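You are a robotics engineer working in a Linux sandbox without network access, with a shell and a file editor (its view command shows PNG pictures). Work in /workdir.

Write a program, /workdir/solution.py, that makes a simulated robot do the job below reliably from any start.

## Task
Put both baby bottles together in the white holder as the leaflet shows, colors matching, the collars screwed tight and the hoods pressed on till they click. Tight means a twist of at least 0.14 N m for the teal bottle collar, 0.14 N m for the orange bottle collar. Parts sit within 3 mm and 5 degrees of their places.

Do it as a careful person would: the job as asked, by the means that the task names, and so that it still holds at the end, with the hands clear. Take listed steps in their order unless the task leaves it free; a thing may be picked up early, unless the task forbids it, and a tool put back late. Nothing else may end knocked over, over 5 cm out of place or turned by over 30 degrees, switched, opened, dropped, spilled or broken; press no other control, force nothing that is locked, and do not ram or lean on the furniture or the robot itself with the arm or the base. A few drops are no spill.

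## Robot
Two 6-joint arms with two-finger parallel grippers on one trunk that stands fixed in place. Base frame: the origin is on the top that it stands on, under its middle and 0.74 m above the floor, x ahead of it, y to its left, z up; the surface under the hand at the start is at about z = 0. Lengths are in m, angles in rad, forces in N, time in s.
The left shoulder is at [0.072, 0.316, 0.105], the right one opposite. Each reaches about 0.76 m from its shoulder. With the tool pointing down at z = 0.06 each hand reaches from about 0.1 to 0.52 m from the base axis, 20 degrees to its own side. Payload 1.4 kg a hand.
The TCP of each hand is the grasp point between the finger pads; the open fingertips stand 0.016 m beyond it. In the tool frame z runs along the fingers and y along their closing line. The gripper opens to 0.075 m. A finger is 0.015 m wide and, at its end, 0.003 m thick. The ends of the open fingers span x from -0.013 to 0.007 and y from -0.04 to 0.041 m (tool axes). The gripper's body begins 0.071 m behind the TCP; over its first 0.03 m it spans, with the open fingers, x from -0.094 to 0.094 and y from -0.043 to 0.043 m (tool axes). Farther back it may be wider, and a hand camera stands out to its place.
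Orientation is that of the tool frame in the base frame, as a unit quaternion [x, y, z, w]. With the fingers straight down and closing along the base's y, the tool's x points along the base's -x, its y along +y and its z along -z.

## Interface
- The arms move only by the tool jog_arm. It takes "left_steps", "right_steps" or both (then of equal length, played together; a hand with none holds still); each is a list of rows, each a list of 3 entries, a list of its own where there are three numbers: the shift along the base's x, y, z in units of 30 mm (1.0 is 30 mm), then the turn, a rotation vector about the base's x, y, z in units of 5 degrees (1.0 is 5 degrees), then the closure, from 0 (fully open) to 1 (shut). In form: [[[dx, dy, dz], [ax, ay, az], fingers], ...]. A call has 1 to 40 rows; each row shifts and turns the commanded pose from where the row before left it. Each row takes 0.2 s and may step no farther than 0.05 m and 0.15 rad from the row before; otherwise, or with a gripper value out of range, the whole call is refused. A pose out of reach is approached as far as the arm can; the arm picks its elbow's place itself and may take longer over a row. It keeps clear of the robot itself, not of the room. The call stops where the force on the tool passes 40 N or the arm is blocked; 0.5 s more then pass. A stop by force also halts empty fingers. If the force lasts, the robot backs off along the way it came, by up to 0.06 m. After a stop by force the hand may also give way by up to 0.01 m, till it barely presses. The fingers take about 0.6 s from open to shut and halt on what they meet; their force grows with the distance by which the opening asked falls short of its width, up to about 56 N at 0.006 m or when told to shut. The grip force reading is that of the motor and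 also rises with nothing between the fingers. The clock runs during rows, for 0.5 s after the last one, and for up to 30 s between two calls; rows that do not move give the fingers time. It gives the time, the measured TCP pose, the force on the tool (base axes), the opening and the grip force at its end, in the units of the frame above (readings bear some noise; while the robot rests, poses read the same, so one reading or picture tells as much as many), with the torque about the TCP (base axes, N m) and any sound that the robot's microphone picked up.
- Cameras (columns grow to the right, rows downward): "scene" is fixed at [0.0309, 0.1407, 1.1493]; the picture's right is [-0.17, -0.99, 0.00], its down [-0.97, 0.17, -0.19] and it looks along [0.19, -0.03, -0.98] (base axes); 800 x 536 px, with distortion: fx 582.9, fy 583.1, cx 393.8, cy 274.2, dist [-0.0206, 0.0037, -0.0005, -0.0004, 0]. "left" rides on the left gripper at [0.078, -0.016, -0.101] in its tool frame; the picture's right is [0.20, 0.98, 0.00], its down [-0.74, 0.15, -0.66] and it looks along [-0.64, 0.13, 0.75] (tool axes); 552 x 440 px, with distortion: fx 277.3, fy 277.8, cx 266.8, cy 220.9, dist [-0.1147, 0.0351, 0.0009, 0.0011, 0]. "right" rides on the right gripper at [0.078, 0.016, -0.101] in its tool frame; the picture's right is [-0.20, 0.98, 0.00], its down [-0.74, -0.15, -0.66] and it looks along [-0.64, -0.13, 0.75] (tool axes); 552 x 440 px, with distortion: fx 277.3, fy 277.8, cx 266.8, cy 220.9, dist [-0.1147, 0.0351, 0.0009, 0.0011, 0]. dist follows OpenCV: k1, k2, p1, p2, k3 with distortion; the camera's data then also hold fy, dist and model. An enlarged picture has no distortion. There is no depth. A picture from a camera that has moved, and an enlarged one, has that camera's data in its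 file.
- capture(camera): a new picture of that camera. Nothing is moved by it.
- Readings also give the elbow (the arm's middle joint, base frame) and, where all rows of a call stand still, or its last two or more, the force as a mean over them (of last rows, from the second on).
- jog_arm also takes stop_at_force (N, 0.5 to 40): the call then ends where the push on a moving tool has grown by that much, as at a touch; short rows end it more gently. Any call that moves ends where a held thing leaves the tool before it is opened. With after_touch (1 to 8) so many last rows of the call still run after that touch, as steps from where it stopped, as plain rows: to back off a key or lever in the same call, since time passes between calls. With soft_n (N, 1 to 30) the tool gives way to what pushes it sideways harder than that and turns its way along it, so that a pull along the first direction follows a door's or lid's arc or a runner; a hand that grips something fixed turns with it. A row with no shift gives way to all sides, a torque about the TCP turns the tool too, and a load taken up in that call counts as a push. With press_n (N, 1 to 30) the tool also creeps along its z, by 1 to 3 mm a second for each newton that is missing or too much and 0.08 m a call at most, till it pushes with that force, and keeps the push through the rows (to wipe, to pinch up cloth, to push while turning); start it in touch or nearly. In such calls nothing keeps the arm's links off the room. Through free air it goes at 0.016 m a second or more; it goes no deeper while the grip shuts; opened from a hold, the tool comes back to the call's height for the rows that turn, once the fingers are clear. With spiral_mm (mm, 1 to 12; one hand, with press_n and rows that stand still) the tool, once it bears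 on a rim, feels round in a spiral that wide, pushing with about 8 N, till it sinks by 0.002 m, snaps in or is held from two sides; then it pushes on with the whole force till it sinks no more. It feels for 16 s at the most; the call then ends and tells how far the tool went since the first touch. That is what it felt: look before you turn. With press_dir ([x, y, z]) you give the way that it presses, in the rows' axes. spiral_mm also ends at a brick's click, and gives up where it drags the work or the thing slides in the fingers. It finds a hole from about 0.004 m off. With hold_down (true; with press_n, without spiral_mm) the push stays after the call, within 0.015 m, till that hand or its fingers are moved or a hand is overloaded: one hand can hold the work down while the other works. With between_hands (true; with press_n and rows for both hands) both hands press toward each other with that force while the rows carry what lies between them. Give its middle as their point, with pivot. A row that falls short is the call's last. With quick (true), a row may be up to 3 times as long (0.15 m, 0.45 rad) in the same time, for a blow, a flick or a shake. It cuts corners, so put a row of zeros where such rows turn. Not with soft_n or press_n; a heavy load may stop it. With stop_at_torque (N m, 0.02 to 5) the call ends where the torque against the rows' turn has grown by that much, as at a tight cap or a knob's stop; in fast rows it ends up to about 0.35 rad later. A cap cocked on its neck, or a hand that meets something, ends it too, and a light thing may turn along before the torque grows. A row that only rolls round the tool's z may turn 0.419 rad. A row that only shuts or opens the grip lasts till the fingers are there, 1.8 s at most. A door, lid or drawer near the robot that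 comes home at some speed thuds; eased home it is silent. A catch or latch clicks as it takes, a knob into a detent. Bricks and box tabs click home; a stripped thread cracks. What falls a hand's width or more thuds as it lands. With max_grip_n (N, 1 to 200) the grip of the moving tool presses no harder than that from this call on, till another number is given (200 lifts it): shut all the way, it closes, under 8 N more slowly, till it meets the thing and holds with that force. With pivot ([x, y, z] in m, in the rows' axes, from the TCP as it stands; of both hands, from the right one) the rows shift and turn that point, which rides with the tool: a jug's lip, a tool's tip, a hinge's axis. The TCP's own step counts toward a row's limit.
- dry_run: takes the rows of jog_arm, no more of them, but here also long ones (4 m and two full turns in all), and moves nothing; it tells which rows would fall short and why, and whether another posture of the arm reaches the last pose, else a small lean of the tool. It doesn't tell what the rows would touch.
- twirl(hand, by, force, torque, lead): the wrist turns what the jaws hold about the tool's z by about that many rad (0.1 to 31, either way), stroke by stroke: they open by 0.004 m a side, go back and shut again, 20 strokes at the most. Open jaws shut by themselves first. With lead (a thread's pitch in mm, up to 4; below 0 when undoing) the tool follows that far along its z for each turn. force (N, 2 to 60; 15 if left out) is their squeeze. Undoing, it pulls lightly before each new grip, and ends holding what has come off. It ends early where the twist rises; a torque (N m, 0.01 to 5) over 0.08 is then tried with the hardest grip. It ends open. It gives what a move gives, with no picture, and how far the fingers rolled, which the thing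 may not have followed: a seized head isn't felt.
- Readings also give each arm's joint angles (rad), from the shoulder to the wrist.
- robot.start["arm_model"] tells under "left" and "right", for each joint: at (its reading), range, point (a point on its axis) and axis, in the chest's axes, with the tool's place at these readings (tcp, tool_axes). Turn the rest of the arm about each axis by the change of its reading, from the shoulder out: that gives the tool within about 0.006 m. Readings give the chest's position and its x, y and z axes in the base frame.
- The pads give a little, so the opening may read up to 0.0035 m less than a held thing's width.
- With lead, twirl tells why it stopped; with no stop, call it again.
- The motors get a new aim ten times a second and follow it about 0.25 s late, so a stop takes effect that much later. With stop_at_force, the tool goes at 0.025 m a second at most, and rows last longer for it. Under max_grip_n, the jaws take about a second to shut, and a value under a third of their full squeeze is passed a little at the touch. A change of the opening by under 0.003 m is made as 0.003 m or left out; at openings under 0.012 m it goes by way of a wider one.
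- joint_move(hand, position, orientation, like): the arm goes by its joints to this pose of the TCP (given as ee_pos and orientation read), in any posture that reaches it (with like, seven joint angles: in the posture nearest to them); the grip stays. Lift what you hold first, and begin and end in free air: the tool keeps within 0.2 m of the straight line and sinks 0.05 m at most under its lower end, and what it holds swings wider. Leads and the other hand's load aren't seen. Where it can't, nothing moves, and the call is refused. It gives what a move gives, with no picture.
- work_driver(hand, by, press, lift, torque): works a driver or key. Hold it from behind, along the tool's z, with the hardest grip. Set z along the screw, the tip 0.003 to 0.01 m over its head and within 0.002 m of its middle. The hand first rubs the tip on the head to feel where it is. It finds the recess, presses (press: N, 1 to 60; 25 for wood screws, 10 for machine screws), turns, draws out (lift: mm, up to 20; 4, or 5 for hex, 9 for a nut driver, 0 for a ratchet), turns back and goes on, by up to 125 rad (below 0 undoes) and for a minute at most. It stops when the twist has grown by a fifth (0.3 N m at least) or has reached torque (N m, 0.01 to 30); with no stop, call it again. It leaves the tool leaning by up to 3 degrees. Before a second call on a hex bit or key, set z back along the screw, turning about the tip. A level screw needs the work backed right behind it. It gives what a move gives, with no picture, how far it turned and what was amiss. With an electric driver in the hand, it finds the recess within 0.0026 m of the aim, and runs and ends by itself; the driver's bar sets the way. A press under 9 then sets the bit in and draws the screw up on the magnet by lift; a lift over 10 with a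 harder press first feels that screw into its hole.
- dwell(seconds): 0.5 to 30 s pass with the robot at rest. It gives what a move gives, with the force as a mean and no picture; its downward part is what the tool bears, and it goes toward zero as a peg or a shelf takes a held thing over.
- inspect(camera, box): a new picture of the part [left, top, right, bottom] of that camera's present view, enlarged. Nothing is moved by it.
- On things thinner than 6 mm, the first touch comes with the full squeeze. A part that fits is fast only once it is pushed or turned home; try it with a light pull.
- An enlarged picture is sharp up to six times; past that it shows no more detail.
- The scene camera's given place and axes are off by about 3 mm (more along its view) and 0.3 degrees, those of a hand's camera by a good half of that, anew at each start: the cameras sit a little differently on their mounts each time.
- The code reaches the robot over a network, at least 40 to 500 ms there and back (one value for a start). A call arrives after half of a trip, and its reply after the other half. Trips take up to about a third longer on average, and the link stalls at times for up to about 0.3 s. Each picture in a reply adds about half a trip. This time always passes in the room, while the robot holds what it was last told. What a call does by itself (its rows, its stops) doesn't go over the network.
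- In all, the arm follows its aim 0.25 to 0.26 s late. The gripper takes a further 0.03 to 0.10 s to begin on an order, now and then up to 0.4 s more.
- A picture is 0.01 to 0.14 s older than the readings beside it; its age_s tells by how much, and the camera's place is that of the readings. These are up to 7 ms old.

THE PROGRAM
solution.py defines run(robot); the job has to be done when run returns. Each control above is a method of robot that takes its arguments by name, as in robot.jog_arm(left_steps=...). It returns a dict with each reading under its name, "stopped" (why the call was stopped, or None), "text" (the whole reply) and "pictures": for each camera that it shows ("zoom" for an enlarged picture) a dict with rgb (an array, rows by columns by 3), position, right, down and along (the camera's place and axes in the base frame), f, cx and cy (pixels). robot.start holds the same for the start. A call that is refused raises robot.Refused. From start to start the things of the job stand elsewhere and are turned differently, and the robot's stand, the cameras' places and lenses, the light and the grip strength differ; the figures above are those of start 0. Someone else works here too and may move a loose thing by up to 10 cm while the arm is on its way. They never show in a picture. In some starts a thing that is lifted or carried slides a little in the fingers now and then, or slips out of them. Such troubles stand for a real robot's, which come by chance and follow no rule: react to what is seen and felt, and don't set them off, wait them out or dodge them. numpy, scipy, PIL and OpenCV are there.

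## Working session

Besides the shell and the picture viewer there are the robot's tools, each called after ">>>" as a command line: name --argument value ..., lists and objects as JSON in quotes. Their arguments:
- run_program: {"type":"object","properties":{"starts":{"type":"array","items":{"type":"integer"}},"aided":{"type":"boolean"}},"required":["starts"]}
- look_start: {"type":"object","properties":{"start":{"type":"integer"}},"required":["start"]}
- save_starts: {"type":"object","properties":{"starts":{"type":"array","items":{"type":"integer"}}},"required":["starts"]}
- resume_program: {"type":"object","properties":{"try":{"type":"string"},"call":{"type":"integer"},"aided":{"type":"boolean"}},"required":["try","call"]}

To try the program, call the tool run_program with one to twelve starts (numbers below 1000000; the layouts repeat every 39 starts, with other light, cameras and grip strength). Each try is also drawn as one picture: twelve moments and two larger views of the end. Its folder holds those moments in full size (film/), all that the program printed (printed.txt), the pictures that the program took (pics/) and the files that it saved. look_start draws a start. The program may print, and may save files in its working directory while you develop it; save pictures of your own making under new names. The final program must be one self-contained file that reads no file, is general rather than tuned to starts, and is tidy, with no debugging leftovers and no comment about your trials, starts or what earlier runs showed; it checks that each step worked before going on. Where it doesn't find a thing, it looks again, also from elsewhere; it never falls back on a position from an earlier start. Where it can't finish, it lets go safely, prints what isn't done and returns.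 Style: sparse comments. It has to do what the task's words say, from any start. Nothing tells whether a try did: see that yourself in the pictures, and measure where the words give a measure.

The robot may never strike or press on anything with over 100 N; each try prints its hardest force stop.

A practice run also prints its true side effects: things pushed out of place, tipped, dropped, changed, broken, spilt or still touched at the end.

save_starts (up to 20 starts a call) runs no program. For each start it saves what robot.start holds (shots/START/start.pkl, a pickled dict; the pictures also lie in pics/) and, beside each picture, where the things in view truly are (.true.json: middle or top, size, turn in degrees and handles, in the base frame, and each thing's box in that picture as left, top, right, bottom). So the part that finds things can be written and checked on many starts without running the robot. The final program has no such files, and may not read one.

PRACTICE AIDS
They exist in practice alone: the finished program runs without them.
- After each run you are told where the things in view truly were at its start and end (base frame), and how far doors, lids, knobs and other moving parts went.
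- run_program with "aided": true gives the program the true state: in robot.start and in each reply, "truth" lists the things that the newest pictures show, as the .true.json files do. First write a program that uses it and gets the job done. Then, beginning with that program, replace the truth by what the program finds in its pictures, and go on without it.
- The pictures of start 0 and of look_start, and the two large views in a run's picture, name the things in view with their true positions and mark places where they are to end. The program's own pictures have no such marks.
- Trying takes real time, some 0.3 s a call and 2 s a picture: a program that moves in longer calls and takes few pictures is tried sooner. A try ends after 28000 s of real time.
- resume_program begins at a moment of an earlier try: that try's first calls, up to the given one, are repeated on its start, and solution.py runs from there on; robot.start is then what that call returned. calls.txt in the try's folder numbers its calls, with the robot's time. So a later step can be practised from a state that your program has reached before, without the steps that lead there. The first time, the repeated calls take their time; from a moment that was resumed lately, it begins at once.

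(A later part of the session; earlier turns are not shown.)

```bash
cd /workdir && cat src/vis.py src/find.py
```

```text
TINT = np.array([[-.7, .7, .2], [-.75, .45, .45], [.7, 0, -.7], [-.65, 0, .75], [0, .3, .95], [-.4, .2, .9], [0, 0, 0]])
GREEN, TEAL, ORANGE, BLUE, WHITE, CREAM, SHADE = range(7)


def twist(x):
    return pose(rot(x[3:]), x[:3])


def untwist(T):
    return np.r_[T[:3, 3], rotvec(T[:3, :3])]


def carry(T, P):
    return np.asarray(P) @ T[:3, :3].T + T[:3, 3]


class View:
    """An undistorted picture with its camera."""
    EITHER, HUE = np.float32([0, 0.13, 0.13, 0.13, 0, 0.3, 1]), 0.8

    def __init__(self, pic):
        self.rgb, self.f, self.c = pic['rgb'], pic['f'], np.array([pic['cx'], pic['cy']])
        self.h, self.w = self.rgb.shape[:2]
        self.k = pic.get('dist')
        if self.k is not None:
            K = lambda fy: np.array([[self.f, 0, self.c[0]], [0, fy, self.c[1]], [0, 0, 1]])
            self.rgb = cv2.undistort(self.rgb, K(pic['fy']), np.asarray(self.k, float), None, K(self.f))
        u, _, vt = np.linalg.svd(np.stack([pic['right'], pic['down'], pic['along']], 1))
        self.T = pose(u @ vt, pic['position'])
        self.blurs = {}

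    def logs(self, sigma):
        """The logarithm of the blurred picture; the last few are kept."""
        image = self.blurs.pop(sigma, None)
        if image is None:
            self.blurs = dict(list(self.blurs.items())[-2:])
            image = self.rgb.astype(np.float32)
            cv2.GaussianBlur(image, (0, 0), sigma, image)
            image += 12
            cv2.log(image, image)
        self.blurs[sigma] = image
        return image

    def contrast(self, d, tint):
        """How strongly colour steps d (..., 3) speak for an edge of the tint; any sharp step counts a little."""
        cold = d[..., 2] - d[..., 0]
        hue = np.where(tint == WHITE, 0.7 * cold, (tint == CREAM) * self.HUE * np.abs(cold))
        either = np.maximum(self.EITHER[tint] * np.linalg.norm(d, axis=-1), hue)
        return np.maximum(np.sum(d * TINT[tint].astype(np.float32), -1), either - 0.03)

    def edginess(self, uv, n, tint, blur):
        step = sample(self.logs(blur), uv - 1.3 * blur * n) - sample(self.logs(blur), uv + 1.3 * blur * n)
        r = np.clip(self.contrast(step, tint), 0, None) * self.inside(uv)
        return r / (r + 0.15)

    def pixel(self, C):
        return self.f * C[..., :2] / np.maximum(C[..., 2:], 1e-3) + self.c

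    def distort(self, uv):
        r2 = np.minimum(np.sum((uv - self.c) ** 2, -1, keepdims=True) / self.f ** 2, 2)
        return uv if self.k is None else self.c + (uv - self.c) * (1 + self.k[0] * r2 + self.k[1] * r2 ** 2)

    def project(self, P):
        return self.pixel(carry(inv(self.T), P))

    def inside(self, uv, edge=2):
        return (uv[..., 0] > edge) & (uv[..., 0] < self.w - 1 - edge) & (uv[..., 1] > edge) & (uv[..., 1] < self.h - 1 - edge)

    def at_height(self, uv, z):
        d = np.concatenate([(np.asarray(uv, float) - self.c) / self.f, np.ones(np.shape(uv)[:-1] + (1,))], -1) @ self.T[:3, :3].T
        return self.T[:3, 3] + d * ((z - self.T[2, 3]) / d[..., 2:])


def sample(image, uv):
    uv = uv.astype(np.float32)
    return cv2.remap(image, uv[..., 0], uv[..., 1], cv2.INTER_LINEAR, borderMode=cv2.BORDER_REPLICATE)


def circle_edge(r, z, tint, sign=1, n=48, centre=(0, 0)):
    """Edge samples: point, tangent, direction away from the tinted side, tint."""
    a = (np.arange(n) + 0.5) * 2 * np.pi / n
    out = np.stack([np.cos(a), np.sin(a), 0 * a], 1)
    return np.c_[r * out + [centre[0], centre[1], z], np.cross(UP, out), sign * out, np.full(n, tint)]


def line_edge(a, b, out, tint, n):
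    a, b = np.asarray(a, float), np.asarray(b, float)
    t = ((np.arange(n) + 0.5) / n)[:, None]
    return np.c_[a + (b - a) * t, np.tile(np.r_[unit(b - a), out, tint], (n, 1))]


class Holder:
    HALF, TOP, HOLE, RING, BORE = (0.0996, 0.0476), 0.032, 0.052, 0.0377, 0.0305

    def edges(self, eye):
        (a, b), z = self.HALF, self.TOP
        E = []
        for x, tint in ((-self.HOLE, TEAL), (self.HOLE, ORANGE)):
            E += [circle_edge(self.RING, z, tint, 1, 48, (x, 0)), circle_edge(self.BORE, z, tint, -1, 32, (x, 0))]
        for s in (-1, 1):
            if s * eye[1] < b:
                E.append(line_edge([-a, s * b, z], [a, s * b, z], [0, s, 0], WHITE, 40))
            if s * eye[0] < a:
                E.append(line_edge([s * a, -b, z], [s * a, b, z], [s, 0, 0], WHITE, 20))
        return np.vstack(E)

    def hides(self, eye, P, reach, grow):
        """Whether the points lie below the top and behind or inside the block."""
        d = P - eye
        ta, tb = (np.array([[-self.HALF[0], -self.HALF[1], 0], [*self.HALF, self.TOP + grow]])[:, None] - eye) / (d + 1e-12)
        return np.minimum(ta, tb).max(1) < np.minimum(np.maximum(ta, tb).min(1), reach)


class Lathe:
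    """A solid of revolution; profile, rings (r, z, tint, side of the tint) and the creases seen from close by in mm."""

    def __init__(self, profile, tint, rings=(), creases=()):
        P = np.array(profile, float) / 1000
        self.P = np.vstack([[0, P[0, 1]], P, [0, P[-1, 1]]])
        self.step = np.diff(self.P, axis=0)
        self.normal = unit(self.step[:, ::-1] * [1, -1])
        self.tint = np.broadcast_to(tint, len(self.step))
        self.rings, self.radius, self.height = rings, P[:, 0].max(), P[-1, 1]
        self.close = [(r, z, SHADE, 0) for r, z in creases] + [ring for ring in rings if ring[3]]

    def hides(self, eye, P, reach=1.0, grow=0.0):
        """Whether the rays from the eye to P, times reach, pass through the solid."""
        d = (P - eye)[:, None]
        keep = self.step[:, 1] > 0
        (r, z), (dr, dz) = self.P[:-1][keep].T, self.step[keep].T
        rise = np.where(np.abs(d[..., 2]) < 1e-9, 1e-9, d[..., 2])
        ta, tb = (z - eye[2]) / rise, (z + dz - eye[2]) / rise
        lo, hi = np.maximum(np.minimum(ta, tb), 0), np.minimum(np.maximum(ta, tb), np.reshape(reach, (-1, 1)))
        r0, r1 = r + grow + dr / dz * (eye[2] - z), dr / dz * rise
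        a, b, c = np.sum(d[..., :2] ** 2, -1) - r1 ** 2, d[..., :2] @ eye[:2] - r0 * r1, eye[:2] @ eye[:2] - r0 ** 2
        mid = np.clip(-b / np.where(np.abs(a) < 1e-12, 1e-12, a), lo, hi)
        least = np.minimum.reduce([(a * t + 2 * b) * t + c for t in (lo, hi, mid)])
        return ((least < 0) & (lo < hi)).any(1)

    def edges(self, eye):
        E, rho, phi = [], np.hypot(*eye[:2]) + 1e-9, np.arctan2(eye[1], eye[0])
        facing = lambda C, n: n[0] * np.sum((eye - C[:, :3]) * C[:, 6:9], 1) + n[1] * (eye[2] - C[:, 2]) > 0
        for i in range(1, len(self.step)):
            (r, z), na, nb = self.P[i], self.normal[i - 1], self.normal[i]
            if na[0] * nb[1] - na[1] * nb[0] > 0:
                C = circle_edge(r, z, min(self.tint[i - 1:i + 1]), 1, int(r / 0.0005) + 8)
                C = C[facing(C, na) != facing(C, nb)]
                C[:, 6:9] = unit(C[:, 6:9] * (na + nb)[0] + UP * (na + nb)[1])
                E.append(C)
            if nb[0] > 0 and abs(cos := (r - nb[1] * (eye[2] - z) / nb[0]) / rho) < 1:
                for a in (phi - np.arccos(cos), phi + np.arccos(cos)):
                    spun = lambda p: [p[0] * np.cos(a), p[0] * np.sin(a), p[1]]
                    n = int(np.linalg.norm(self.step[i]) / 0.003) + 1
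                    E.append(line_edge(spun(self.P[i]), spun(self.P[i + 1]), spun(nb), self.tint[i], n))
        E = np.vstack(E)
        ray = unit(E[:, :3] - eye)
        out = unit(np.cross(ray, E[:, 3:6]))
        out *= np.sign(np.sum(out * E[:, 6:9], 1))[:, None]
        E = [E[~self.hides(eye, E[:, :3] + 0.0004 * out, 3.0)]]
        for r, z, tint, side in self.close if np.linalg.norm(eye) < 0.35 else self.rings:
            C = circle_edge(r / 1000, z / 1000, tint, -1, int(r * (2 if tint != SHADE else 1)) + 8)
            if side:
                C = C[np.sum(C[:, 6:9] * unit(C[:, :3] - eye), 1) > 0.2]
                C[:, 6:9] = -side * UP
            E.append(C[~self.hides(eye, C[:, :3] + 0.0015 * unit(eye - C[:, :3]))])
        return np.vstack(E)


def image_edges(view, E, T):
    """Pixel, outward normal and camera point of edge samples E of a body at T in the camera frame."""
    C = carry(T, E[:, :3])
    uv = view.pixel(C)
    t = unit(view.pixel(C + 1e-4 * E[:, 3:6] @ T[:3, :3].T) - uv)
    n = np.stack([t[:, 1], -t[:, 0]], 1)
    away = view.pixel(C + 1e-4 * E[:, 6:9] @ T[:3, :3].T) - uv
    return uv, n * np.where(np.sum(n * away, 1) < 0, -1, 1)[:, None], C


def responses(view, uv, n, tint, step, half):
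    """Edge strength along each normal at offsets -half..half steps."""
    sigma = 1 if step < 1.5 else 2 ** round(np.log2(step * 0.6))
    s = np.arange(-half - 4, half + 5) * step
    t = np.stack([-n[:, 1], n[:, 0]], 1) * 1.5 * step
    line = uv[:, None] + n[:, None] * s[None, :, None]
    col = sum(np.exp(sample(view.logs(sigma), line + k * t[:, None])) for k in (-1, 0, 1)) / 3
    d = 2 * (col[:, 3:-5] - col[:, 5:-3]) / (col[:, :-8] + col[:, 8:])
    return view.contrast(d, tint[:, None]) * view.inside(line[:, 4:-4])


def find_edges(view, uv, n, tint, step, half):
    """Offset in pixels of the likeliest edge on each normal, and its weight."""
    r = responses(view, uv, n, tint, step, half)
    k = np.arange(-half, half + 1)
    peak = np.zeros_like(r, bool)
    peak[:, 1:-1] = (r[:, 1:-1] >= r[:, :-2]) & (r[:, 1:-1] > r[:, 2:])
    strength = np.clip(r, 0, None) ** 2
    strength = strength / (strength + 0.12 ** 2)
    i = np.clip(np.argmax(peak * strength * np.exp(-(k / half) ** 2), 1), 1, 2 * half - 1)
    rows = np.arange(len(r))
    lo, mid, hi = r[rows, i - 1], r[rows, i], r[rows, i + 1]
    shift = np.clip(0.5 * (lo - hi) / np.minimum(lo - 2 * mid + hi, -1e-6), -0.5, 0.5)
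    return (k[i] + shift) * step, peak[rows, i] * strength[rows, i]


def edge_jacobian(view, C, n, T):
    """Change of the normal offsets with a small twist of the body in its own frame."""
    g = np.c_[n, -np.sum(n * C[:, :2], 1) / C[:, 2]] * (view.f / C[:, 2:]) @ T[:3, :3]
    return np.c_[g, np.cross(carry(inv(T), C), g)]


def search(view, E, T, cov, rng, keep=3):
    """The poses near T, within its covariance, whose outline best follows the picture's edges."""
    E = E[::len(E) // 130 + 1]
    uv, n, C = image_edges(view, E, T)
    val, vec = np.linalg.eigh(cov)
    root = vec * np.sqrt(np.clip(val, 0, None))
    _, reach, axes = np.linalg.svd(edge_jacobian(view, C, n, T) @ root / np.sqrt(len(E)), full_matrices=False)
    blur = float(np.clip(2 ** np.round(np.log2(reach[0] / 3 + 1e-3)), 1, 8))
    active = reach > blur / 2
    Z = rng.normal(0, 1.3, (1500, 6)) * active
    for _ in range(3):
        X = Z @ axes @ root.T
        P = view.pixel(carry(T, E[:, :3] @ np.swapaxes(rot(X[:, 3:]), 1, 2) + X[:, None, :3]))
        score = view.edginess(P, n, E[:, 9].astype(int), blur).mean(1) - 0.002 * np.sum(Z ** 2, 1)
        best = []
        for _ in range(keep):
            best.append(np.argmax(score))
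            score[np.linalg.norm((Z - Z[best[-1]]) * reach, axis=1) < 2 * blur] -= 1
        Z = np.repeat(Z[best], 150, 0)
        Z += rng.normal(0, 1, Z.shape) * np.minimum(blur / (reach + 1e-6), 0.7) * (np.arange(len(Z)) % 150 > 0)[:, None]
        blur = max(blur / 2, 1.0)
    return X[best]


class Fit:
    """Pose of a shape in the camera frame from a prior (T, cov), with what the picture alone says about it."""

    def __init__(self, view, shape, T, cov, hidden, rng):
        self.view, self.shape, self.prior, self.cov, self.hidden = view, shape, T, cov + np.eye(6) * 1e-10, hidden
        self.T, self.quality, self.seen, self.surprise = T, 0.0, 0.0, 0.0
        E, share = self.visible(T)
        if len(E) >= 15:
            tries = [self.refine(x) for x in search(view, E, T, cov, rng)]
            self.T, self.quality, self.seen, self.surprise, self.info = max(tries, key=lambda t: t[1] * t[2] - 0.002 * t[3])

    def visible(self, T):
        E = self.shape.edges(inv(T)[:3, 3])
        C = carry(T, E[:, :3])
        good = self.view.inside(self.view.pixel(C), 4) & (C[:, 2] > 0.02) & ~self.hidden(carry(self.view.T, C))
        return E[good], good.mean()

    def refine(self, x):
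        stiff = np.linalg.inv(self.cov)
        for i, step in enumerate((2, 2, 1.4, 1, 1)):
            T = self.prior @ twist(x)
            if i in (0, 2):
                E, share = self.visible(T)
            if len(E) < 15:
                return T, 0.0, share, 0.0, np.zeros((6, 6))
            uv, n, C = image_edges(self.view, E, T)
            d, w = find_edges(self.view, uv, n, E[:, 9].astype(int), step, 4)
            J, dx = edge_jacobian(self.view, C, n, T), np.zeros(6)
            for scale in (2, 1.4, 1, 1):
                weight = w / (1 + ((d - J @ dx) / (1.3 * step * scale)) ** 2) ** 2
                info = J.T @ (J * weight[:, None]) / 1.5
                dx = np.linalg.solve(info + stiff, J.T @ (weight * d) / 1.5 - stiff @ x)
            x = untwist(twist(x) @ twist(dx))
        quality = np.average(np.minimum(2 * w, 1) * (np.abs(d - J @ dx) < 1.5), weights=np.where(E[:, 9] == WHITE, 0.4, 1))
        return self.prior @ twist(x), quality, share, x @ stiff @ x, info

    def tempered(self, prior, noise):
        """Log evidence, pose and covariance under another prior, allowing for errors of that covariance in what the picture says."""
        damp = np.linalg.inv(np.eye(6) + self.info @ noise)
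        pull, info = damp @ (np.linalg.inv(self.cov) + self.info) @ untwist(inv(self.prior) @ self.T), damp @ self.info
        cov = np.linalg.solve(np.eye(6) + prior @ info, prior)
        evidence = (pull @ cov @ pull - np.linalg.slogdet(np.eye(6) + prior @ info)[1]) / 2
        return evidence, self.prior @ twist(cov @ pull), (cov + cov.T) / 2


def ramp(x, lo, hi):
    return np.clip((x - lo) / (hi - lo), 0, 1)


def placed(x, y, heading):
    return pose(rot(np.multiply.outer(heading, UP)), np.stack(np.broadcast_arrays(x, y, 0.0), -1))


class Sheet:
    """A flat shape given by its corners."""

    def __init__(self, corners, tint):
        self.corners = C = np.array(corners, float)
        sides = zip(C, np.roll(C, -1, 0))
        self.E = np.vstack([line_edge(a, b, unit((a + b) / 2 - C.mean(0)), tint, int(np.linalg.norm(b - a) / 0.006)) for a, b in sides])

    def edges(self, eye):
        return self.E


LEAFLET = Sheet([[0, -0.21, 0.002], [0, 0.21, 0.002], [0.141, 0.21, 0.265], [0.141, -0.21, 0.265]], WHITE)
STAND = Sheet([[-0.135, -0.034, 0.006], [0.135, -0.034, 0.006], [0.135, 0.034, 0.006], [-0.135, 0.034, 0.006]], GREEN)


class Chart(View):
    """Pictures from one place, joined as if taken straight down, a pixel to a millimetre of the table."""
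    FAR, LEFT, SIZE = 0.95, 0.95, (1900, 1000)
    EITHER, HUE = np.float32([0, 0, 0, 0, 0, 0.3, 1]), 0.0

    def __init__(self, camera, eye):
        super().__init__(dict(rgb=np.zeros((*self.SIZE[::-1], 3), np.uint8), f=eye[2] * 1000, position=eye,
                              cx=(self.LEFT - eye[1]) * 1000, cy=(self.FAR - eye[0]) * 1000,
                              right=[0, -1, 0], down=[-1, 0, 0], along=[0, 0, -1]))
        self.camera, self.known = camera, np.zeros((self.h, self.w), bool)

    def shown(self, view, balls):
        """The homography from the view, and which pixels of the chart it shows past the balls."""
        mask = np.zeros((view.h, view.w), np.uint8)
        mask[4:-4, 4:-4] = 1
        C = carry(inv(view.T), balls[:, :3])
        for centre, radius in zip(C, balls[:, 3]):
            if centre[2] > radius:
                cv2.circle(mask, np.round(view.pixel(centre)).astype(int).tolist(), int(view.f * radius / centre[2] * 1.05), 0, -1)
        K = lambda v: np.array([[v.f, 0, v.c[0]], [0, v.f, v.c[1]], [0, 0, 1]])
        H = K(self) @ self.T[:3, :3].T @ view.T[:3, :3] @ np.linalg.inv(K(view))
        ahead = np.add.outer(*(np.arange(n) * g for n, g in zip(self.SIZE[::-1], np.linalg.inv(H)[2, 1::-1]))) > -np.linalg.inv(H)[2, 2]
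        return H, (cv2.warpPerspective(mask, H, self.SIZE, flags=cv2.INTER_NEAREST) > 0) & ahead

    def add(self, view, balls):
        H, shown = self.shown(view, balls)
        new = shown & ~self.known
        self.rgb[new] = cv2.warpPerspective(view.rgb, H, self.SIZE, flags=cv2.INTER_CUBIC)[new]
        self.known |= shown

    def colour(self):
        """Maps of how much each pixel looks like each tint, judged against the table around it."""
        self.sure = cv2.erode(self.known.astype(np.uint8), np.ones((7, 7), np.uint8)).astype(np.float32)
        C = cv2.transform(self.logs(1), np.array([[1, -1, 0], [0, -1, 1], [0, 1, 0]]))
        grain = cv2.GaussianBlur(np.abs(C[..., 2] - cv2.GaussianBlur(C[..., 2], (0, 0), 4)), (0, 0), 3)
        small, sure, middle = C[::4, ::4], self.sure[::4, ::4] > 0, np.s_[108:212, 112:362]
        table = wood = np.median(small[middle][sure[middle]], 0)
        vivid = float(np.clip(-wood[1] / 0.58, 0.85, 2.5))
        for sigma, within in ((15, [0.1, 0.25, 0.6]), (12, [0.05, 0.1, 0.5])):
            bare = (sure & (np.abs(small - table) < np.multiply(within, vivid)).all(2)).astype(np.float32)
            blur = lambda image: cv2.GaussianBlur(image, (0, 0), sigma)
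            table = (blur(small * bare[..., None]) + 1e-3 * wood) / (blur(bare) + 1e-3)[..., None]
        C -= cv2.resize(table.astype(np.float32), self.SIZE)
        C /= np.float32([vivid ** 0.5, vivid, 1])
        red, blue, light = np.moveaxis(C, 2, 0)
        pale, cold, lit = blue - 2 * red - 0.2 * light, ramp(-red, 0.27, 0.37), ramp(light, -1.0, -0.7)
        mild = (1 - cold) * ramp(-red, -0.3, -0.15) * lit
        self.maps = {TEAL: ramp(-red - blue, -0.05, 0.2) * ramp(-red, 0.3, 0.5), ORANGE: ramp(red, 0.06, 0.18) * ramp(-blue, 0.15, 0.35),
                     BLUE: ramp(blue + red, 0.0, 0.12) * ramp(blue, 0.3, 0.5) * ramp(-red, 0.22, 0.34),
                     GREEN: cold * ramp(red, -0.8, -0.6) * ramp(-blue, -0.62, -0.5) * ramp(blue, 0.08, 0.25) * lit,
                     WHITE: ramp(pale, 0.2, 0.45) * mild, CREAM: ramp(pale, 0.08, 0.22) * mild}
        for image in self.maps.values():
            image *= self.sure
        self.odd = (np.hypot(red, blue) > 0.4).astype(np.float32) * lit * self.sure
        self.busy = ramp(grain, 0.025, 0.05) * ramp(-np.hypot(red, blue), -0.5, -0.35) * self.sure
        top = np.argwhere(cv2.morphologyEx(bare, cv2.MORPH_OPEN, np.ones((9, 9))))
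        self.table = np.zeros_like(self.sure, np.uint8)
        if len(top):
            cv2.fillPoly(self.table, [cv2.convexHull(4 * top[:, ::-1].astype(np.int32))], 1)
        for image in (self.odd, self.busy, self.maps[ORANGE]):
            image *= self.table
        self.near = cv2.dilate(self.table, np.ones((121, 121)))

    def shed(self):
        """Free the colour maps."""
        self.blurs, self.maps, self.odd, self.busy = {}, {}, None, None

    def on_table(self, p):
        return -0.1 < p[0] < 0.8 and sample(self.near, self.project([[[*p[:2], 0]]]))[0, 0] > 0.5

    def bare(self, P):
        """Whether the points (m, n, 3) lie over the table, 0.05 m or more from its edge."""
        return sample(cv2.erode(self.table, np.ones((101, 101))), self.project(P * [1, 1, 0])) > 0.5

    def clutter(self, width):
        """Outlines of the patches that are not table and are that many mm wide at least."""
        odd = cv2.morphologyEx(self.odd, cv2.MORPH_CLOSE, np.ones((width // 6, width // 6))) > 0.5
        odd = cv2.morphologyEx(odd.astype(np.uint8), cv2.MORPH_OPEN, np.ones((width, width)))
        return cv2.findContours(odd, cv2.RETR_EXTERNAL, cv2.CHAIN_APPROX_SIMPLE)[0]

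    def plain(self, points):
        """Whether the chart shows an even ground at all the points."""
        uv = self.project(points)[None]
        return sample(self.sure, uv).min() > 0.5 and np.ptp(sample(self.logs(1), uv)[..., 1]) < 0.2

    def hidden(self, P):
        return sample(self.sure, self.project(P)[None])[0] < 0.5

    def outline(self, shape, T):
        T = inv(self.T) @ T
        E = shape.edges(inv(T)[:3, 3])
        E = E[E[:, 9] != SHADE]
        uv, n, C = image_edges(self, E, T)
        weight = np.linalg.norm(self.pixel(C + 0.001 * E[:, 3:6] @ T[:3, :3].T) - uv, axis=1)
        return uv, n, E[:, 9].astype(int), weight, self.T[2, 3] - C[:, 2].mean()

    def hull(self, points):
        return cv2.convexHull(np.clip(self.project(points), -5000, 5000).astype(np.int32))

    def cover(self, hull, grow):
        for image in (self.sure, self.odd, self.busy, *self.maps.values()):
            cv2.fillPoly(image, [hull], 0)
            cv2.polylines(image, [hull], True, 0, 2 * grow)

    def seeds(self, tint, size):
        """Pixels amid patches of the tint that are about that many mm wide."""
        image = np.maximum(self.maps[tint], 0.6 * self.busy) if tint == CREAM else self.maps[tint]
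        small = cv2.resize(image, None, fx=0.25, fy=0.25, interpolation=cv2.INTER_AREA)
        small = cv2.GaussianBlur(small, (0, 0), size / 12) - cv2.GaussianBlur(small, (0, 0), size / 5)
        peaks = (small == cv2.dilate(small, np.ones((int(size / 8) * 2 + 1,) * 2))) & (small > 0.05)
        uv = np.argwhere(peaks)[:, ::-1] * 4 + 1.5
        return uv[np.argsort(-small[peaks])]

    def slide(self, shape, T, reach, step):
        """How well its tints fill the shape's outline at best, and where, when it is slid over the table from T."""
        uv, n, tints, weight, height = self.outline(shape, T)
        shifts = np.stack(np.meshgrid(*[np.arange(-reach, reach + 1, step)] * 2), -1).reshape(-1, 1, 2)
        score = np.zeros(len(shifts))
        for tint in np.unique(tints):
            pick = np.flatnonzero(tints == tint)[::2]
            inner, outer = (sample(self.maps[tint], uv[pick] + shifts + n[pick] * d * step) for d in (-1.0, 0.8))
            edge = self.edginess(uv[pick] + shifts, n[pick], tint, 2.0) * sample(self.sure, uv[pick] + shifts)
            score += (inner * (1 - outer) + edge) @ weight[pick] / weight.sum()
        best = np.argmax(score)
        return score[best], shifted(T, np.r_[-shifts[best, 0, ::-1], 0] * (self.T[2, 3] - height) / self.f)

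    def support(self, shape, T):
        """Share of the visible outline that the picture bears out, that outline's length and its share of the whole."""
        uv, n, tints, weight, _ = self.outline(shape, T)
        seen = weight * sample(self.sure, uv[None])[0]
        edge = np.clip(responses(self, uv, n, tints, 1.3, 2).max(1), 0, None) ** 2
        inner = uv - np.multiply.outer([3, 6], n)
        fill = np.choose(tints, [sample(self.maps[tint], inner).max(0) for tint in range(SHADE)])
        return seen @ ((0.5 + 0.5 * fill) * edge / (edge + 0.07 ** 2)) / (seen.sum() + 1e-9), seen.sum(), seen.sum() / weight.sum()

    def match(self, shape, tint, rest, size, reach, step, turns, rng, most=8):
        """Sightings (share borne out, length and share of the outline seen, pose) of a shape that rests on the table in the given way."""
        round = isinstance(shape, Lathe)
        middle = carry(rest, shape.edges(9 * UP)[:, :3]).mean(0)
        spots = [p for p in self.at_height(self.seeds(tint, size), middle[2]) if self.on_table(p)]
        found, out = [], []
        for spot in spots[:most]:
            starts = placed(*spot[:2], turns[:1] if round and abs(rest[2, 2]) > 0.99 else turns) @ shifted(rest, -middle * [1, 1, 0])
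            found.append(max((self.slide(shape, T, reach, step) for T in starts), key=lambda s: s[0]))
        for score, T in sorted(found, key=lambda s: -s[0])[:4]:
            if score > 0.15:
                T = self.slide(shape, T, reach // 2, step)[1]
                cov = loose(T, step, 1.0, np.degrees(turns[1] - turns[0]) / 2, 0.3, round)
                T = self.T @ Fit(self, shape, inv(self.T) @ T, cov, self.hidden, rng).T
                share, length, seen = self.support(shape, T)
                if seen > 0.4:
                    out.append((share, length, seen, T))
        return sorted(out, key=lambda s: -s[1] * (s[0] - 0.3))
```

```bash
cd /workdir && awk '/plan teat/{f=1} /take . .*collar/{f=0} f' runs/036_start114/trace.txt | grep -v "holder v" | cut -c1-190 | head -130
```

```text
 250  457 plan teat _
 250  457  -> 1.33 L 0.70 None w0.033
 250  457 take L teat 0.70
 254  465  see teat v77 l False  q0.03/1.00 q0.06/1.00 (132,-75,19) t0 err(82,-5,-0) T0
 254  465 >>> Trouble: the teat is not where it was
 256  468 survey
 260  475  overview
 275  502   read chart7 2s h1.00 s0.87 others 18 missing: [] guess: ['teat(732,-343)', 'teat(542,-276)', 'teat(727,-329)', 'teat(529,-270)', 'teat(732,152)']
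 275  502    + teat (53,-70,19) t0 err(3,-0,-0) T0
 282  519   read chart8 1s h1.00 s0.87 others 18 missing: [] guess: []
 284  530 plan teat _
 284  530  -> 0.42 R 0.87 (383,-191,0) w0.013
 284  530 plan teat _
 284  530  -> 0.72 L 0.87 None w0.033
 284  530 plan teat _
 284  530  -> 0.42 R 0.87 (347,-194,0) w0.013
 284  530 plan teat _
 284  530  -> 0.72 L 0.87 None w0.033
 284  530 take L teat 0.87
 288  543  see teat v92 l True  q0.61/1.00 q0.59/1.00 (414,68,24) t0 err(5,1,-1) T0
 294  549  lower True (-0.5,0.2,-0.4) [0. 0. 2.]
 296  553  shut 28.8
 299  556  see teat v94 l True  q0.61/0.98 q0.66/0.98 (414,68,77) t1 err(4,1,-0) T0 in(-0.6,0.8,6.6) -51
 299  556 place L teat orange-stack
 302  562  see teat v95 l True  q0.70/0.96 q0.67/0.97 (386,-80,144) t0 err(5,1,-1) T1 in(-0.4,0.8,6.3) -51
 302  562  see orange-stack v95 l True  q0.81/0.69 q0.80/0.69 (385,-82,50) t0 err(3,-1,-1) T0
 306  565  see teat v96 l True  q0.68/0.97 q0.67/0.97 (385,-82,132) t0 err(5,1,-1) T1 in(-0.2,0.9,6.1) -51
 306  565  see orange-stack v96 l True  q0.82/0.78 q0.83/0.78 (385,-82,50) t0 err(3,-1,-1) T0
 311  570  lower True (1.8,-2.1,4.0) [-1.  1.  3.]
 314  573  see teat v97 l False  q0.39/0.89 q0.52/0.94 (383,-80,127) t2 err(7,4,3) T10 in(-0.2,0.9,6.1) -51
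 314  573  see teat v97 l True  q0.42/0.87 q0.53/1.00 (384,-63,119) t3 err(8,21,-5) T10 in(16.4,2.0,-1.7) -53
 314  573  see orange-stack v97 l True  q0.81/0.53 q0.82/0.53 (386,-80,51) t0 err(4,1,-0) T0
 318  578  lower True (-0.8,-0.3,0.8) [2. 0. 2.]
 320  581 sits L teat orange-stack
 322  582  see orange-stack v98 l None  q0.00/0.00 q0.00/0.00 (386,-80,51) t0 err(4,1,0) T0
 322  582  see teat v98 l True  q0.51/0.71 q0.42/0.72 (385,-79,115) t0 err(36,153,91) T18
 322  582  -> True
 322  582 plan teat _
 322  582  -> 0.42 R 0.87 (353,-201,0) w0.013
 322  582 take R teat 0.87
 327  601  see teat v99 r True  q0.73/1.00 q0.63/1.00 (54,-72,19) t0 err(4,-2,-0) T0
 333  607  lower True (0.7,-0.2,-0.4) [1. 2. 2.]
 335  610  shut 8.6
 338  613  see teat v101 r True  q0.53/0.88 q0.75/0.87 (49,-62,47) t2 err(-1,7,-6) T0 in(-2.1,-1.5,20.6) -48
 338  613 set_down R teat (353,-201,0)
 342  624  see teat v102 r True  q0.64/0.88 q0.62/0.88 (356,-198,52) t2 err(12,9,-5) T6 in(-4.0,-2.1,22.6) -51
 346  628  lower True (-0.3,2.1,2.8) [-3.  4.  4.]
 348  631 plan teat _
 348  631  -> 1.33 R 0.70 None w0.033
 348  631 take R teat 0.70
 352  636  see teat v103 r False  q0.34/1.00 q0.38/1.00 (353,-199,23) t1 err(25,16,-4) T33
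 352  636 >>> Trouble: the teat is not where it was
 354  639 survey
 358  645  overview
 372  672   read chart9 2s h1.00 s0.87 others 16 missing: [] guess: ['teat(519,-269)', 'teat(611,-294)', 'teat(530,-270)', 'teat(721,151)']
 372  672    + teat (339,-226,19) t0 err(11,-11,-8) T33
 379  689   read chart10 2s h1.00 s0.87 others 16 missing: [] guess: []
 381  701 plan teat _
 381  701  -> 1.25 R 0.52 None w0.033
 381  701 take R teat 0.52
 386  710  see teat v118 r False  q0.36/1.00 q0.51/1.00 (339,-226,19) t0 err(11,-11,-8) T33
 386  710 >>> Trouble: the teat is not where it was
 388  713 survey
 392  720  overview
 408  748   read chart11 2s h1.00 s0.87 others 14 missing: [] guess: ['teat(733,-343)', 'teat(540,-276)', 'teat(715,-325)', 'teat(537,-287)', 'teat(730,152)']
 408  748    + teat (344,-221,12) t115 err(16,-6,-15) T33
 415  766   read chart12 2s h1.00 s0.87 others 14 missing: [] guess: []
 417  777 plan teat _
 417  777  -> 0.22 R 2.09 (262,-8,20) w0.013
 417  777 take R teat 2.09
 422  786  see teat v133 r False  q0.26/1.00 q0.50/1.00 (344,-221,12) t115 err(16,-6,-15) T33
 422  786 >>> Trouble: the teat is not where it was
 424  788 survey
 428  792  overview
 442  818   read chart13 3s h1.00 s0.87 others 15 missing: [] guess: ['teat(733,-343)', 'teat(543,-277)', 'teat(715,-325)', 'teat(542,-288)', 'teat(728,152)']
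 442  818    + teat (342,-229,19) t0 err(-12,16,-5) T17
 450  837   read chart14 2s h1.00 s0.87 others 15 missing: [] guess: []
 452  848 plan teat _
 452  848  -> 0.71 R 0.17 (243,-19,0) w0.033
 452  848 take R teat 0.17
 457  859  see teat v148 r False  q0.28/1.00 q0.36/1.00 (342,-229,19) t0 err(-12,16,-5) T17
 457  859 >>> Trouble: the teat is not where it was
 459  861 survey
 463  867  overview
 477  893   read chart15 2s h1.00 s0.87 others 13 missing: [] guess: ['teat(733,-343)', 'teat(543,-276)', 'teat(716,-325)', 'teat(537,-287)', 'teat(728,152)']
 477  893    + teat (344,-221,12) t115 err(16,-6,-15) T33
 485  912   read chart16 2s h1.00 s0.87 others 13 missing: [] guess: []
 487  923 plan teat _
 487  923  -> 0.07 R 2.09 (311,-13,20) w0.013
 487  923 take R teat 2.09
 491  930  see teat v163 r False  q0.33/1.00 q0.42/1.00 (344,-221,12) t115 err(16,-6,-15) T33
 491  930 >>> Trouble: the teat is not where it was
 493  933 survey
 497  938  overview
 511  964   read chart17 2s h1.00 s0.87 others 13 missing: [] guess: ['teat(518,-269)', 'teat(615,-295)', 'teat(529,-270)', 'teat(728,152)']
 511  964    + teat (339,-226,19) t0 err(11,-11,-8) T33
 519  983   read chart18 2s h1.00 s0.87 others 13 missing: [] guess: []
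 521  994 plan teat _
 521  994  -> 0.71 R 0.00 (279,17,0) w0.033
 521  994 take R teat 0.00
 526 1003  see teat v178 r True  q0.45/1.00 q0.89/1.00 (337,-220,29) t18 err(9,-5,2) T33
 529 1006  see teat v179 r True  q0.52/1.00 q0.87/1.00 (333,-217,28) t30 err(5,-2,1) T33
 532 1011  see teat v180 r True  q0.84/1.00 q0.82/1.00 (332,-216,28) t33 err(4,-1,1) T33
 538 1017  lower True (0.2,0.5,-0.6) [0. 1. 2.]
 540 1021  shut 28.6
 543 1024  see teat v182 r False  q0.48/0.75 q0.48/0.76 (332,-216,78) t33 err(4,-1,1) T33 in(0.9,0.0,6.8) 3
 543 1024  see teat v182 r True  q0.53/0.74 q0.44/0.79 (331,-216,78) t34 err(3,-1,1) T33 in(1.5,-0.9,6.6) 3
 543 1024 set_down R teat (279,17,0)
 547 1039  see teat v183 r False  q0.56/0.74 q0.60/0.76 (279,17,49) t0 err(3,-0,-2) T3 in(1.5,-0.9,6.6) 3
 547 1039  see teat v183 r True  q0.57/0.76 q0.59/0.74 (279,17,50) t0 err(3,0,-1) T3 in(1.6,-1.2,6.3) 4
 551 1043  lower True (0.2,-0.2,-0.1) [0. 0. 1.]
 553 1046 plan teat _
 553 1046  -> 1.33 R 0.70 None w0.033
 553 1046 take R teat 0.70
 557 1054  see teat v184 r True  q0.73/1.00 q0.73/1.00 (280,16,19) t0 err(4,-0,-0) T0
 563 1060  lower True (-0.2,-0.4,0.2) [-1. -0.  2.]
 566 1065  shut 27.5
 569 1068  see teat v186 r True  q0.65/0.92 q0.66/0.92 (279,15,71) t1 err(3,0,-0) T0 in(0.5,-0.4,8.1) -40
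 569 1068 place R teat teal-stack
 572 1074  see teat v187 r True  q0.63/0.92 q0.84/0.91 (285,-111,194) t0 err(3,-0,0) T5 in(1.3,-0.8,8.7) -40
 572 1074  see teal-stack v187 r True  q0.70/0.66 q0.70/0.66 (285,-110,76) t0 err(4,-0,-0) T0
 576 1077  see teat v188 r True  q0.74/0.92 q0.88/0.93 (285,-111,182) t1 err(2,-1,1) T5 in(1.4,-0.9,8.9) -40
 576 1077  see teal-stack v188 r True  q0.70/0.61 q0.70/0.61 (285,-110,76) t0 err(4,-0,0) T0
 579 1080  lower True (0.7,0.2,1.1) [2. 0. 4.]
 581 1083 sits R teat teal-stack
 583 1085  see teal-stack v189 r True  q0.61/0.24 q0.64/0.24 (284,-110,77) t0 err(3,0,1) T0
 583 1085  see teat v189 r True  q0.73/1.00 q0.73/1.00 (284,-111,169) t0 err(3,0,1) T0
 583 1085  -> True
 583 1085 plan orange collar _
 583 1085  -> 1.30 R 0.52 None w0.056
```

```bash
cd /workdir && cat src/scout.py
```

```text
# High postures out of the scene camera's way, drawn in or stretched out.
ASIDE = np.array([[swing, *shape] for shape in (HOME[1:], [0.4, 0.6, 0.8, 1.57, 0]) for swing in (HOME[0], -1.35, -2.0, 0.0)])


def overlap(a, b):
    a, b = a.astype(np.float32), b.astype(np.float32)
    return cv2.intersectConvexConvex(a, b)[0] > 0.4 * min(cv2.contourArea(a), cv2.contourArea(b))


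class Sighting:
    """A pose that a chart suggests for a part; odd attitudes, long moves, far places and those found empty count against it."""

    def __init__(self, chart, holder, part, share, length, seen, T, usual):
        clear, middle = part.kind == 'bottle', carry(T, part.level * UP)
        refuted = sum(np.linalg.norm(middle - p) < 0.015 and T[:3, 2] @ z > 0.9 for p, z in part.refuted)
        odd = (not usual) + (part.last is not None and np.linalg.norm((middle - part.last)[:2]) > 0.16)
        self.part, self.name, self.T, self.middle, self.hull = part, part.name, T, middle, chart.hull(carry(T, part.outline()))
        remote = 1 + (np.linalg.norm(middle - holder[:3, 3]) / 0.55) ** 4
        self.worth = length * (share - (0.33 if clear else 0.5)) * 0.5 ** odd * 0.4 ** refuted / remote
        self.sure = share > (0.53 if clear else 0.74) + 0.08 * odd + 0.3 * max(0.85 - seen, 0) and not refuted


class Scout(Rig):
    """Finds the holder, the parts and what stands in the way."""
    # Tint, width of its patch, reach and step of the search in mm, and headings tried.
    FURNITURE = {'leaflet': (LEAFLET, WHITE, 250, 140, 7, range(-30, 31, 5)), 'holder': (Holder(), WHITE, 110, 72, 4, range(0, 360, 8)),
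                 'stand': (STAND, GREEN, 100, 90, 4, range(0, 180, 4))}

    def __init__(self, robot):
        super().__init__(robot)
        self.places, self.shares, self.pegs, self.clutter, self.guesses, self.missed = {}, {}, [], [], [], []
        self.risen, self.calibrated, self.astray, self.table = False, False, False, None

    def park(self, *arms):
        for arm in arms or self.arms.values():
            self.travel(arm, HOME)

    def clear_view(self, points):
        """Move the arms to where they hide the fewest of the points from the scene camera."""
        eye = self.lens['scene'].T[:3, 3]
        for arm in self.arms.values():
            hides = [shaded(eye, np.c_[arm.balls(q)] + [0, 0, 0, 0.015], points).sum() for q in ASIDE]
            self.travel(arm, ASIDE[np.argmin(hides + 1000 * (self.room(arm)(ASIDE) < 0.025))])

    def rise(self):
        """Lift both hands from the shoulder, clear of whatever stands on the table."""
        self.risen = True
        for arm in self.arms.values():
            q = self.joints(arm)
            high = q - [0, 0.45, 0, 0, 0, 0]
            if stopped := self.follow(arm, np.vstack([between(q, high, 0.01), between(high, HOME, 0.01)])):
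                raise Trouble(f'stopped on the way ({stopped})')

    def chart(self, camera, boxes, chart=None):
        for box in boxes:
            view = self.picture(camera, box)
            chart = chart or Chart(camera, view.T[:3, 3])
            chart.add(view, self.body(camera, pad=0.015))
        return chart

    def read_furniture(self, chart):
        for name, (shape, tint, size, reach, step, turns) in self.FURNITURE.items():
            if self.shares.get(name, 0) < 0.78:
                for share, _, seen, T in chart.match(shape, tint, np.eye(4), size, reach, step, np.radians(turns), self.rng, 4)[:1]:
                    T = placed(*T[:2, 3], np.arctan2(T[1, 0], T[0, 0]))
                    if name == 'holder':
                        share = float(share > 0.35 and self.try_holder(chart.camera, T, share * seen > 0.85))
                    if share > self.shares.get(name, 0.55):
                        self.shares[name], self.places[name] = share, T
                        if name == 'stand':
                            self.pegs = [carry(T, [[0.045 * end, 0, 0], [0.1 * end, 0, 0]]) for end in (-1, 1)]
            if name == 'leaflet' and name in self.places:
                chart.cover(chart.hull(carry(self.places[name], np.vstack([LEAFLET.corners, [[0.193, y, 0] for y in (-0.21, 0.21)]]))), 3)
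        around = np.mgrid[-8:9:4, -8:9:4, 25:46:20].reshape(3, -1).T / 1000
        self.pegs = [pair for pair in self.pegs if not any(chart.plain(p + around) for p in pair)]
        if self.holder_found:
            chart.cover(chart.hull(np.vstack([self.holder_corners(), self.holder_corners() * [1, 1, 0]])), 2)

    def move_holder(self, T):
        change = T @ inv(self.cal.holder())
        self.cal.loosen(12, T)
        for stack in self.stacks:
            if stack.members:
                stack.rest(change @ stack.T)

    def try_holder(self, camera, T, plain):
        """Take the holder to be at T if there is room for it and it is plain to see, or an enlarged picture bears it out."""
        before = self.cal.holder()
        if min(b.distance(carry(T, Holder().edges(UP)[:, :3])).min() for b in FIXTURES) < -0.015:
            return False
        self.move_holder(T)
        if good := bool(plain or self.look_at_holder(camera, 0.04, True)):
            self.holder_found = True
        else:
            self.move_holder(before)
        return good

    def vacant(self, part, T):
        """Whether the part could be at T without reaching into the robot, the holder or another part."""
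        blocks = FIXTURES + [b for p in self.parts if p.T is not None and p.hand is None for b in p.blocks()]
        return all(b.distance(carry(T, part.balls()[:, :3])).min() > -0.002 for b in blocks + [self.holder_block()])

    def sightings(self, chart):
        """The sightings of the missing parts that explain most without one covering another, and the rest."""
        wanted, seen = [part.name for part in self.missing()], []
        for part in {part.name: part for part in self.missing()}.values():
            size, reach = {'vent': (25, 54), 'bottle': (56, 45)}.get(part.kind, (2000 * part.shape.radius, 18))
            for k, rest in enumerate(part.attitudes()):
                for found in chart.match(part.shape, part.tint, rest, size, reach, 3, np.radians(range(0, 360, 15)), self.rng):
                    seen += [Sighting(chart, self.cal.holder(), part, *found, k == 0)] * self.vacant(part, found[-1])
        seen, best = [s for s in seen if s.worth > 0], []
        for _ in range(60):
            chosen = []
            for s in sorted(seen, key=lambda s: -s.worth * self.rng.uniform(0.3, 1)):
                if sum(c.name == s.name for c in chosen) < wanted.count(s.name) and not any(overlap(s.hull, c.hull) for c in chosen):
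                    chosen.append(s)
            best = max(best, chosen, key=lambda some: sum(s.worth for s in some))
        return best, [s for s in seen if not any(overlap(s.hull, c.hull) for c in best)]

    def adopt(self, sighting):
        for part in [part for part in self.missing() if part.name == sighting.name][:1]:
            if self.vacant(part, sighting.T):
                part.rest(sighting.T)
                part.cov = loose(part.T, 4, 1, 4, 0.5)
                return part

    def verify(self, arm, guess):
        """Adopt a doubtful sighting if an enlarged picture bears it out."""
        if part := self.adopt(guess):
            if not self.see(self.close_up(arm.side, [part], 0.025), part, loose(part.T, 7, 4, 8, 7), 0.66):
                part.T = None

    def read(self, chart, overhead=False):
        """Take from a chart what is still missing."""
        chart.colour()
        self.read_furniture(chart)
        large = chart.clutter(90)
        solids = [carry(self.where(p), p.outline()) for p in self.parts if p.T is not None] + [b.corners() for b in FIXTURES[2:]]
        for outline in large + tuple(map(chart.hull, solids)):
            chart.cover(outline, 3)
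        if self.calibrated:
            chosen, rest = self.sightings(chart)
            for sighting in chosen:
                chart.cover(sighting.hull, 10)
                self.adopt(sighting) if sighting.sure else rest.append(sighting)
            self.guesses += rest
        if overhead:
            self.clutter = []
            if 'stand' in self.places:
                chart.cover(chart.hull(carry(self.places['stand'], np.vstack([STAND.corners, STAND.corners + 0.04 * UP]))), 8)
            for outline in large + chart.clutter(14):
                (x, y), size, angle = cv2.minAreaRect(1000 * chart.at_height(outline[:, 0], 0)[:, :2].astype(np.float32))
                half = np.r_[np.array(size) / 2000, min(min(size) / 700, 0.2)]
                self.clutter.append(Block(placed(x / 1000, y / 1000, np.radians(angle)), half))
        chart.shed()
        self.furnish()

    def furnish(self):
        """List the obstacles, less those guessed at where a part or the robot turned out to be."""
        solid = [carry(p.T, p.balls()[:, :3]) for p in self.parts if p.T is not None and p.hand is None]
        solid = np.vstack(solid + [b.T[:3, 3] + [0, y, 0] for b in FIXTURES for y in (-0.08, 0, 0.08)])
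        guessed = self.clutter + [post(*p[:2], 0.012, 0.047) for pair in self.pegs for p in pair]
        self.others = [b for b in guessed if b.distance(solid).min() > 0]
        if 'stand' in self.places:
            self.others.append(self.stand_block())
        if 'leaflet' in self.places:
            self.others += [Block(self.places['leaflet'] @ pose(rot([0, 0.492, 0]), [0.0705, 0, 0.1325]), [0.004, 0.213, 0.152]),
                            Block(self.places['leaflet'] @ standing([0.14, 0, 0.06]), [0.055, 0.21, 0.06])]

    def stand_block(self):
        return Block(lifted(self.places['stand'], -0.01), [0.135, 0.034, 0.016])

    def afloat(self, part):
        """How far the part is seen above what it rests on, which is the arm's error of height at that spot."""
        P = carry(part.T, part.outline())
        grounds = [self.holder_block()] + ([self.stand_block()] if 'stand' in self.places else [])
        return np.clip(min(P[:, 2].min(), *(b.distance(P).min() for b in grounds)), -0.012, 0.006)

    def overview(self):
        """Chart the table from the scene camera, swinging the arms aside for as long as something is missing."""
        lens, chart = self.lens['scene'], None
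        tiles = [[int(v) for v in np.array([x, y, x + 0.53, y + 0.53]) * ([lens.w, lens.h] * 2)] for x in (0, 0.47) for y in (0, 0.47)]
        unseen = np.mgrid[0.1:0.66:0.03, -0.66:0.67:0.03, 0:1].reshape(3, -1).T
        for look in range(3):
            self.clear_view(unseen[lens.inside(lens.project(unseen))])
            chart = self.chart('scene', tiles, chart)
            unseen = unseen[sample(chart.known.astype(np.float32), chart.project(unseen)[None])[0] < 0.5] if len(unseen) else unseen
            if look or not self.calibrated:
                self.read(chart, True)
                if not (self.calibrated and self.missing()) and min(self.shares.get(name, 0) for name in self.FURNITURE) > 0.7:
                    break
        self.park()
        self.table = chart

    def peer(self, spot):
        """Chart the table round a spot with a hand's camera, aslant from above."""
        points = spot + np.mgrid[-1:2, -1:2, 0:1].reshape(3, -1).T * 0.06
        arm = self.arm_for(spot)
        Q, eyes = self.viewpoints(arm, points, 0.3, 0.55)
        if len(Q):
            self.park(self.partner(arm))
            self.travel(arm, Q[np.argmin(np.abs(unit(eyes - spot)[:, 2] - 0.85) + self.rng.uniform(0, 0.1, len(Q)))])
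            known = len(self.guesses)
            self.read(self.chart(arm.side, [self.frame(arm.side, points, 0.13)]))
            for guess in sorted(self.guesses[known:], key=lambda s: -s.worth)[:2]:
                self.verify(arm, guess)

    def comb(self, done):
        """Peer at doubtful sightings first, then where missing parts last were, then where the scene camera saw least."""
        spots = np.mgrid[0.08:0.6:0.22, -0.77:0.8:0.22, 0:1].reshape(3, -1).T
        around = self.table.project(spots[:, None] + np.mgrid[-5:6, -5:6, 0:1].reshape(3, -1).T * 0.022)
        unseen = 1 - sample(self.table.known.astype(np.float32), around).mean(1)
        spots = [spots[i] for i in np.argsort(np.abs(spots[:, 1]) - unseen) if self.table.on_table(spots[i])]
        visited = []
        while not done():
            wanted = [part.kind for part in self.missing()]
            hints = [s.middle for s in sorted(self.guesses, key=lambda s: -s.worth) if s.part.kind in wanted and self.vacant(s.part, s.T)][:6]
            hints += [part.last for part in self.missing() if part.last is not None]
            fresh = [p * [1, 1, 0] for p in hints + spots if all(np.linalg.norm((p - q)[:2]) > 0.04 for q in visited)]
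            if not fresh:
                return
            visited.append(fresh[0])
            self.peer(fresh[0])

    def holder_from_above(self):
        self.clear_view(carry(self.cal.holder(), Holder().edges(UP)[::8, :3]))
        return self.look_at_holder('scene', 0.03)

    def check_holder(self):
        """Look for the holder anew unless it is seen in its place or, with bottles in it, was not missed there."""
        self.cal.loosen(2)
        doubtful, self.astray = self.astray or not any(stack.members for stack in self.stacks), False
        if self.holder_found and (self.holder_from_above() or not doubtful):
            return
        self.shares.pop('holder', None)
        self.overview()
        self.comb(lambda: 'holder' in self.shares)
        if 'holder' not in self.shares:
            raise Trouble('the holder is not to be seen')
        self.holder_from_above()

    def survey(self):
        """Find the holder, calibrate the arms on it, and find all parts whose place is not known."""
        self.guesses = []
        if not self.risen:
            self.rise()
        self.check_holder()
        if not self.calibrated:
            for arm in self.arms.values():
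                self.park(self.partner(arm))
                if not self.calibrate(arm):
                    self.park(arm)
                    self.cal, self.holder_found = Calibration(self.arms, self.cal.mounts), False
                    raise Trouble(f'the {arm.side} camera does not find the holder')
            self.holder_from_above()
            self.calibrated, self.shares = True, {'holder': 1.0}
        self.check_table()
        if self.missing():
            self.overview()
            self.comb(lambda: not self.missing())
            for sighting in sorted(self.guesses, key=lambda s: -s.worth):
                self.adopt(sighting)
            self.furnish()

    def check_table(self):
        """Forget the loose parts that the scene camera shows to be gone, each once at most; true if there are none."""
        parts = [part for part in self.loose_parts() if part not in self.missed]
        view = self.close_up('scene', parts, 0.03) if parts else None
        fits = [self.fit(view, p.shape, inv(view.T) @ p.T, loose(p.T, 4, 2, 3, 0.5), p) for p in parts]
        gone = [p for p, fit in zip(parts, fits) if fit.quality < 0.3 and fit.seen > 0.8]
        for part in gone:
            part.lose(part.T)
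        self.missed += gone
        return not gone
```

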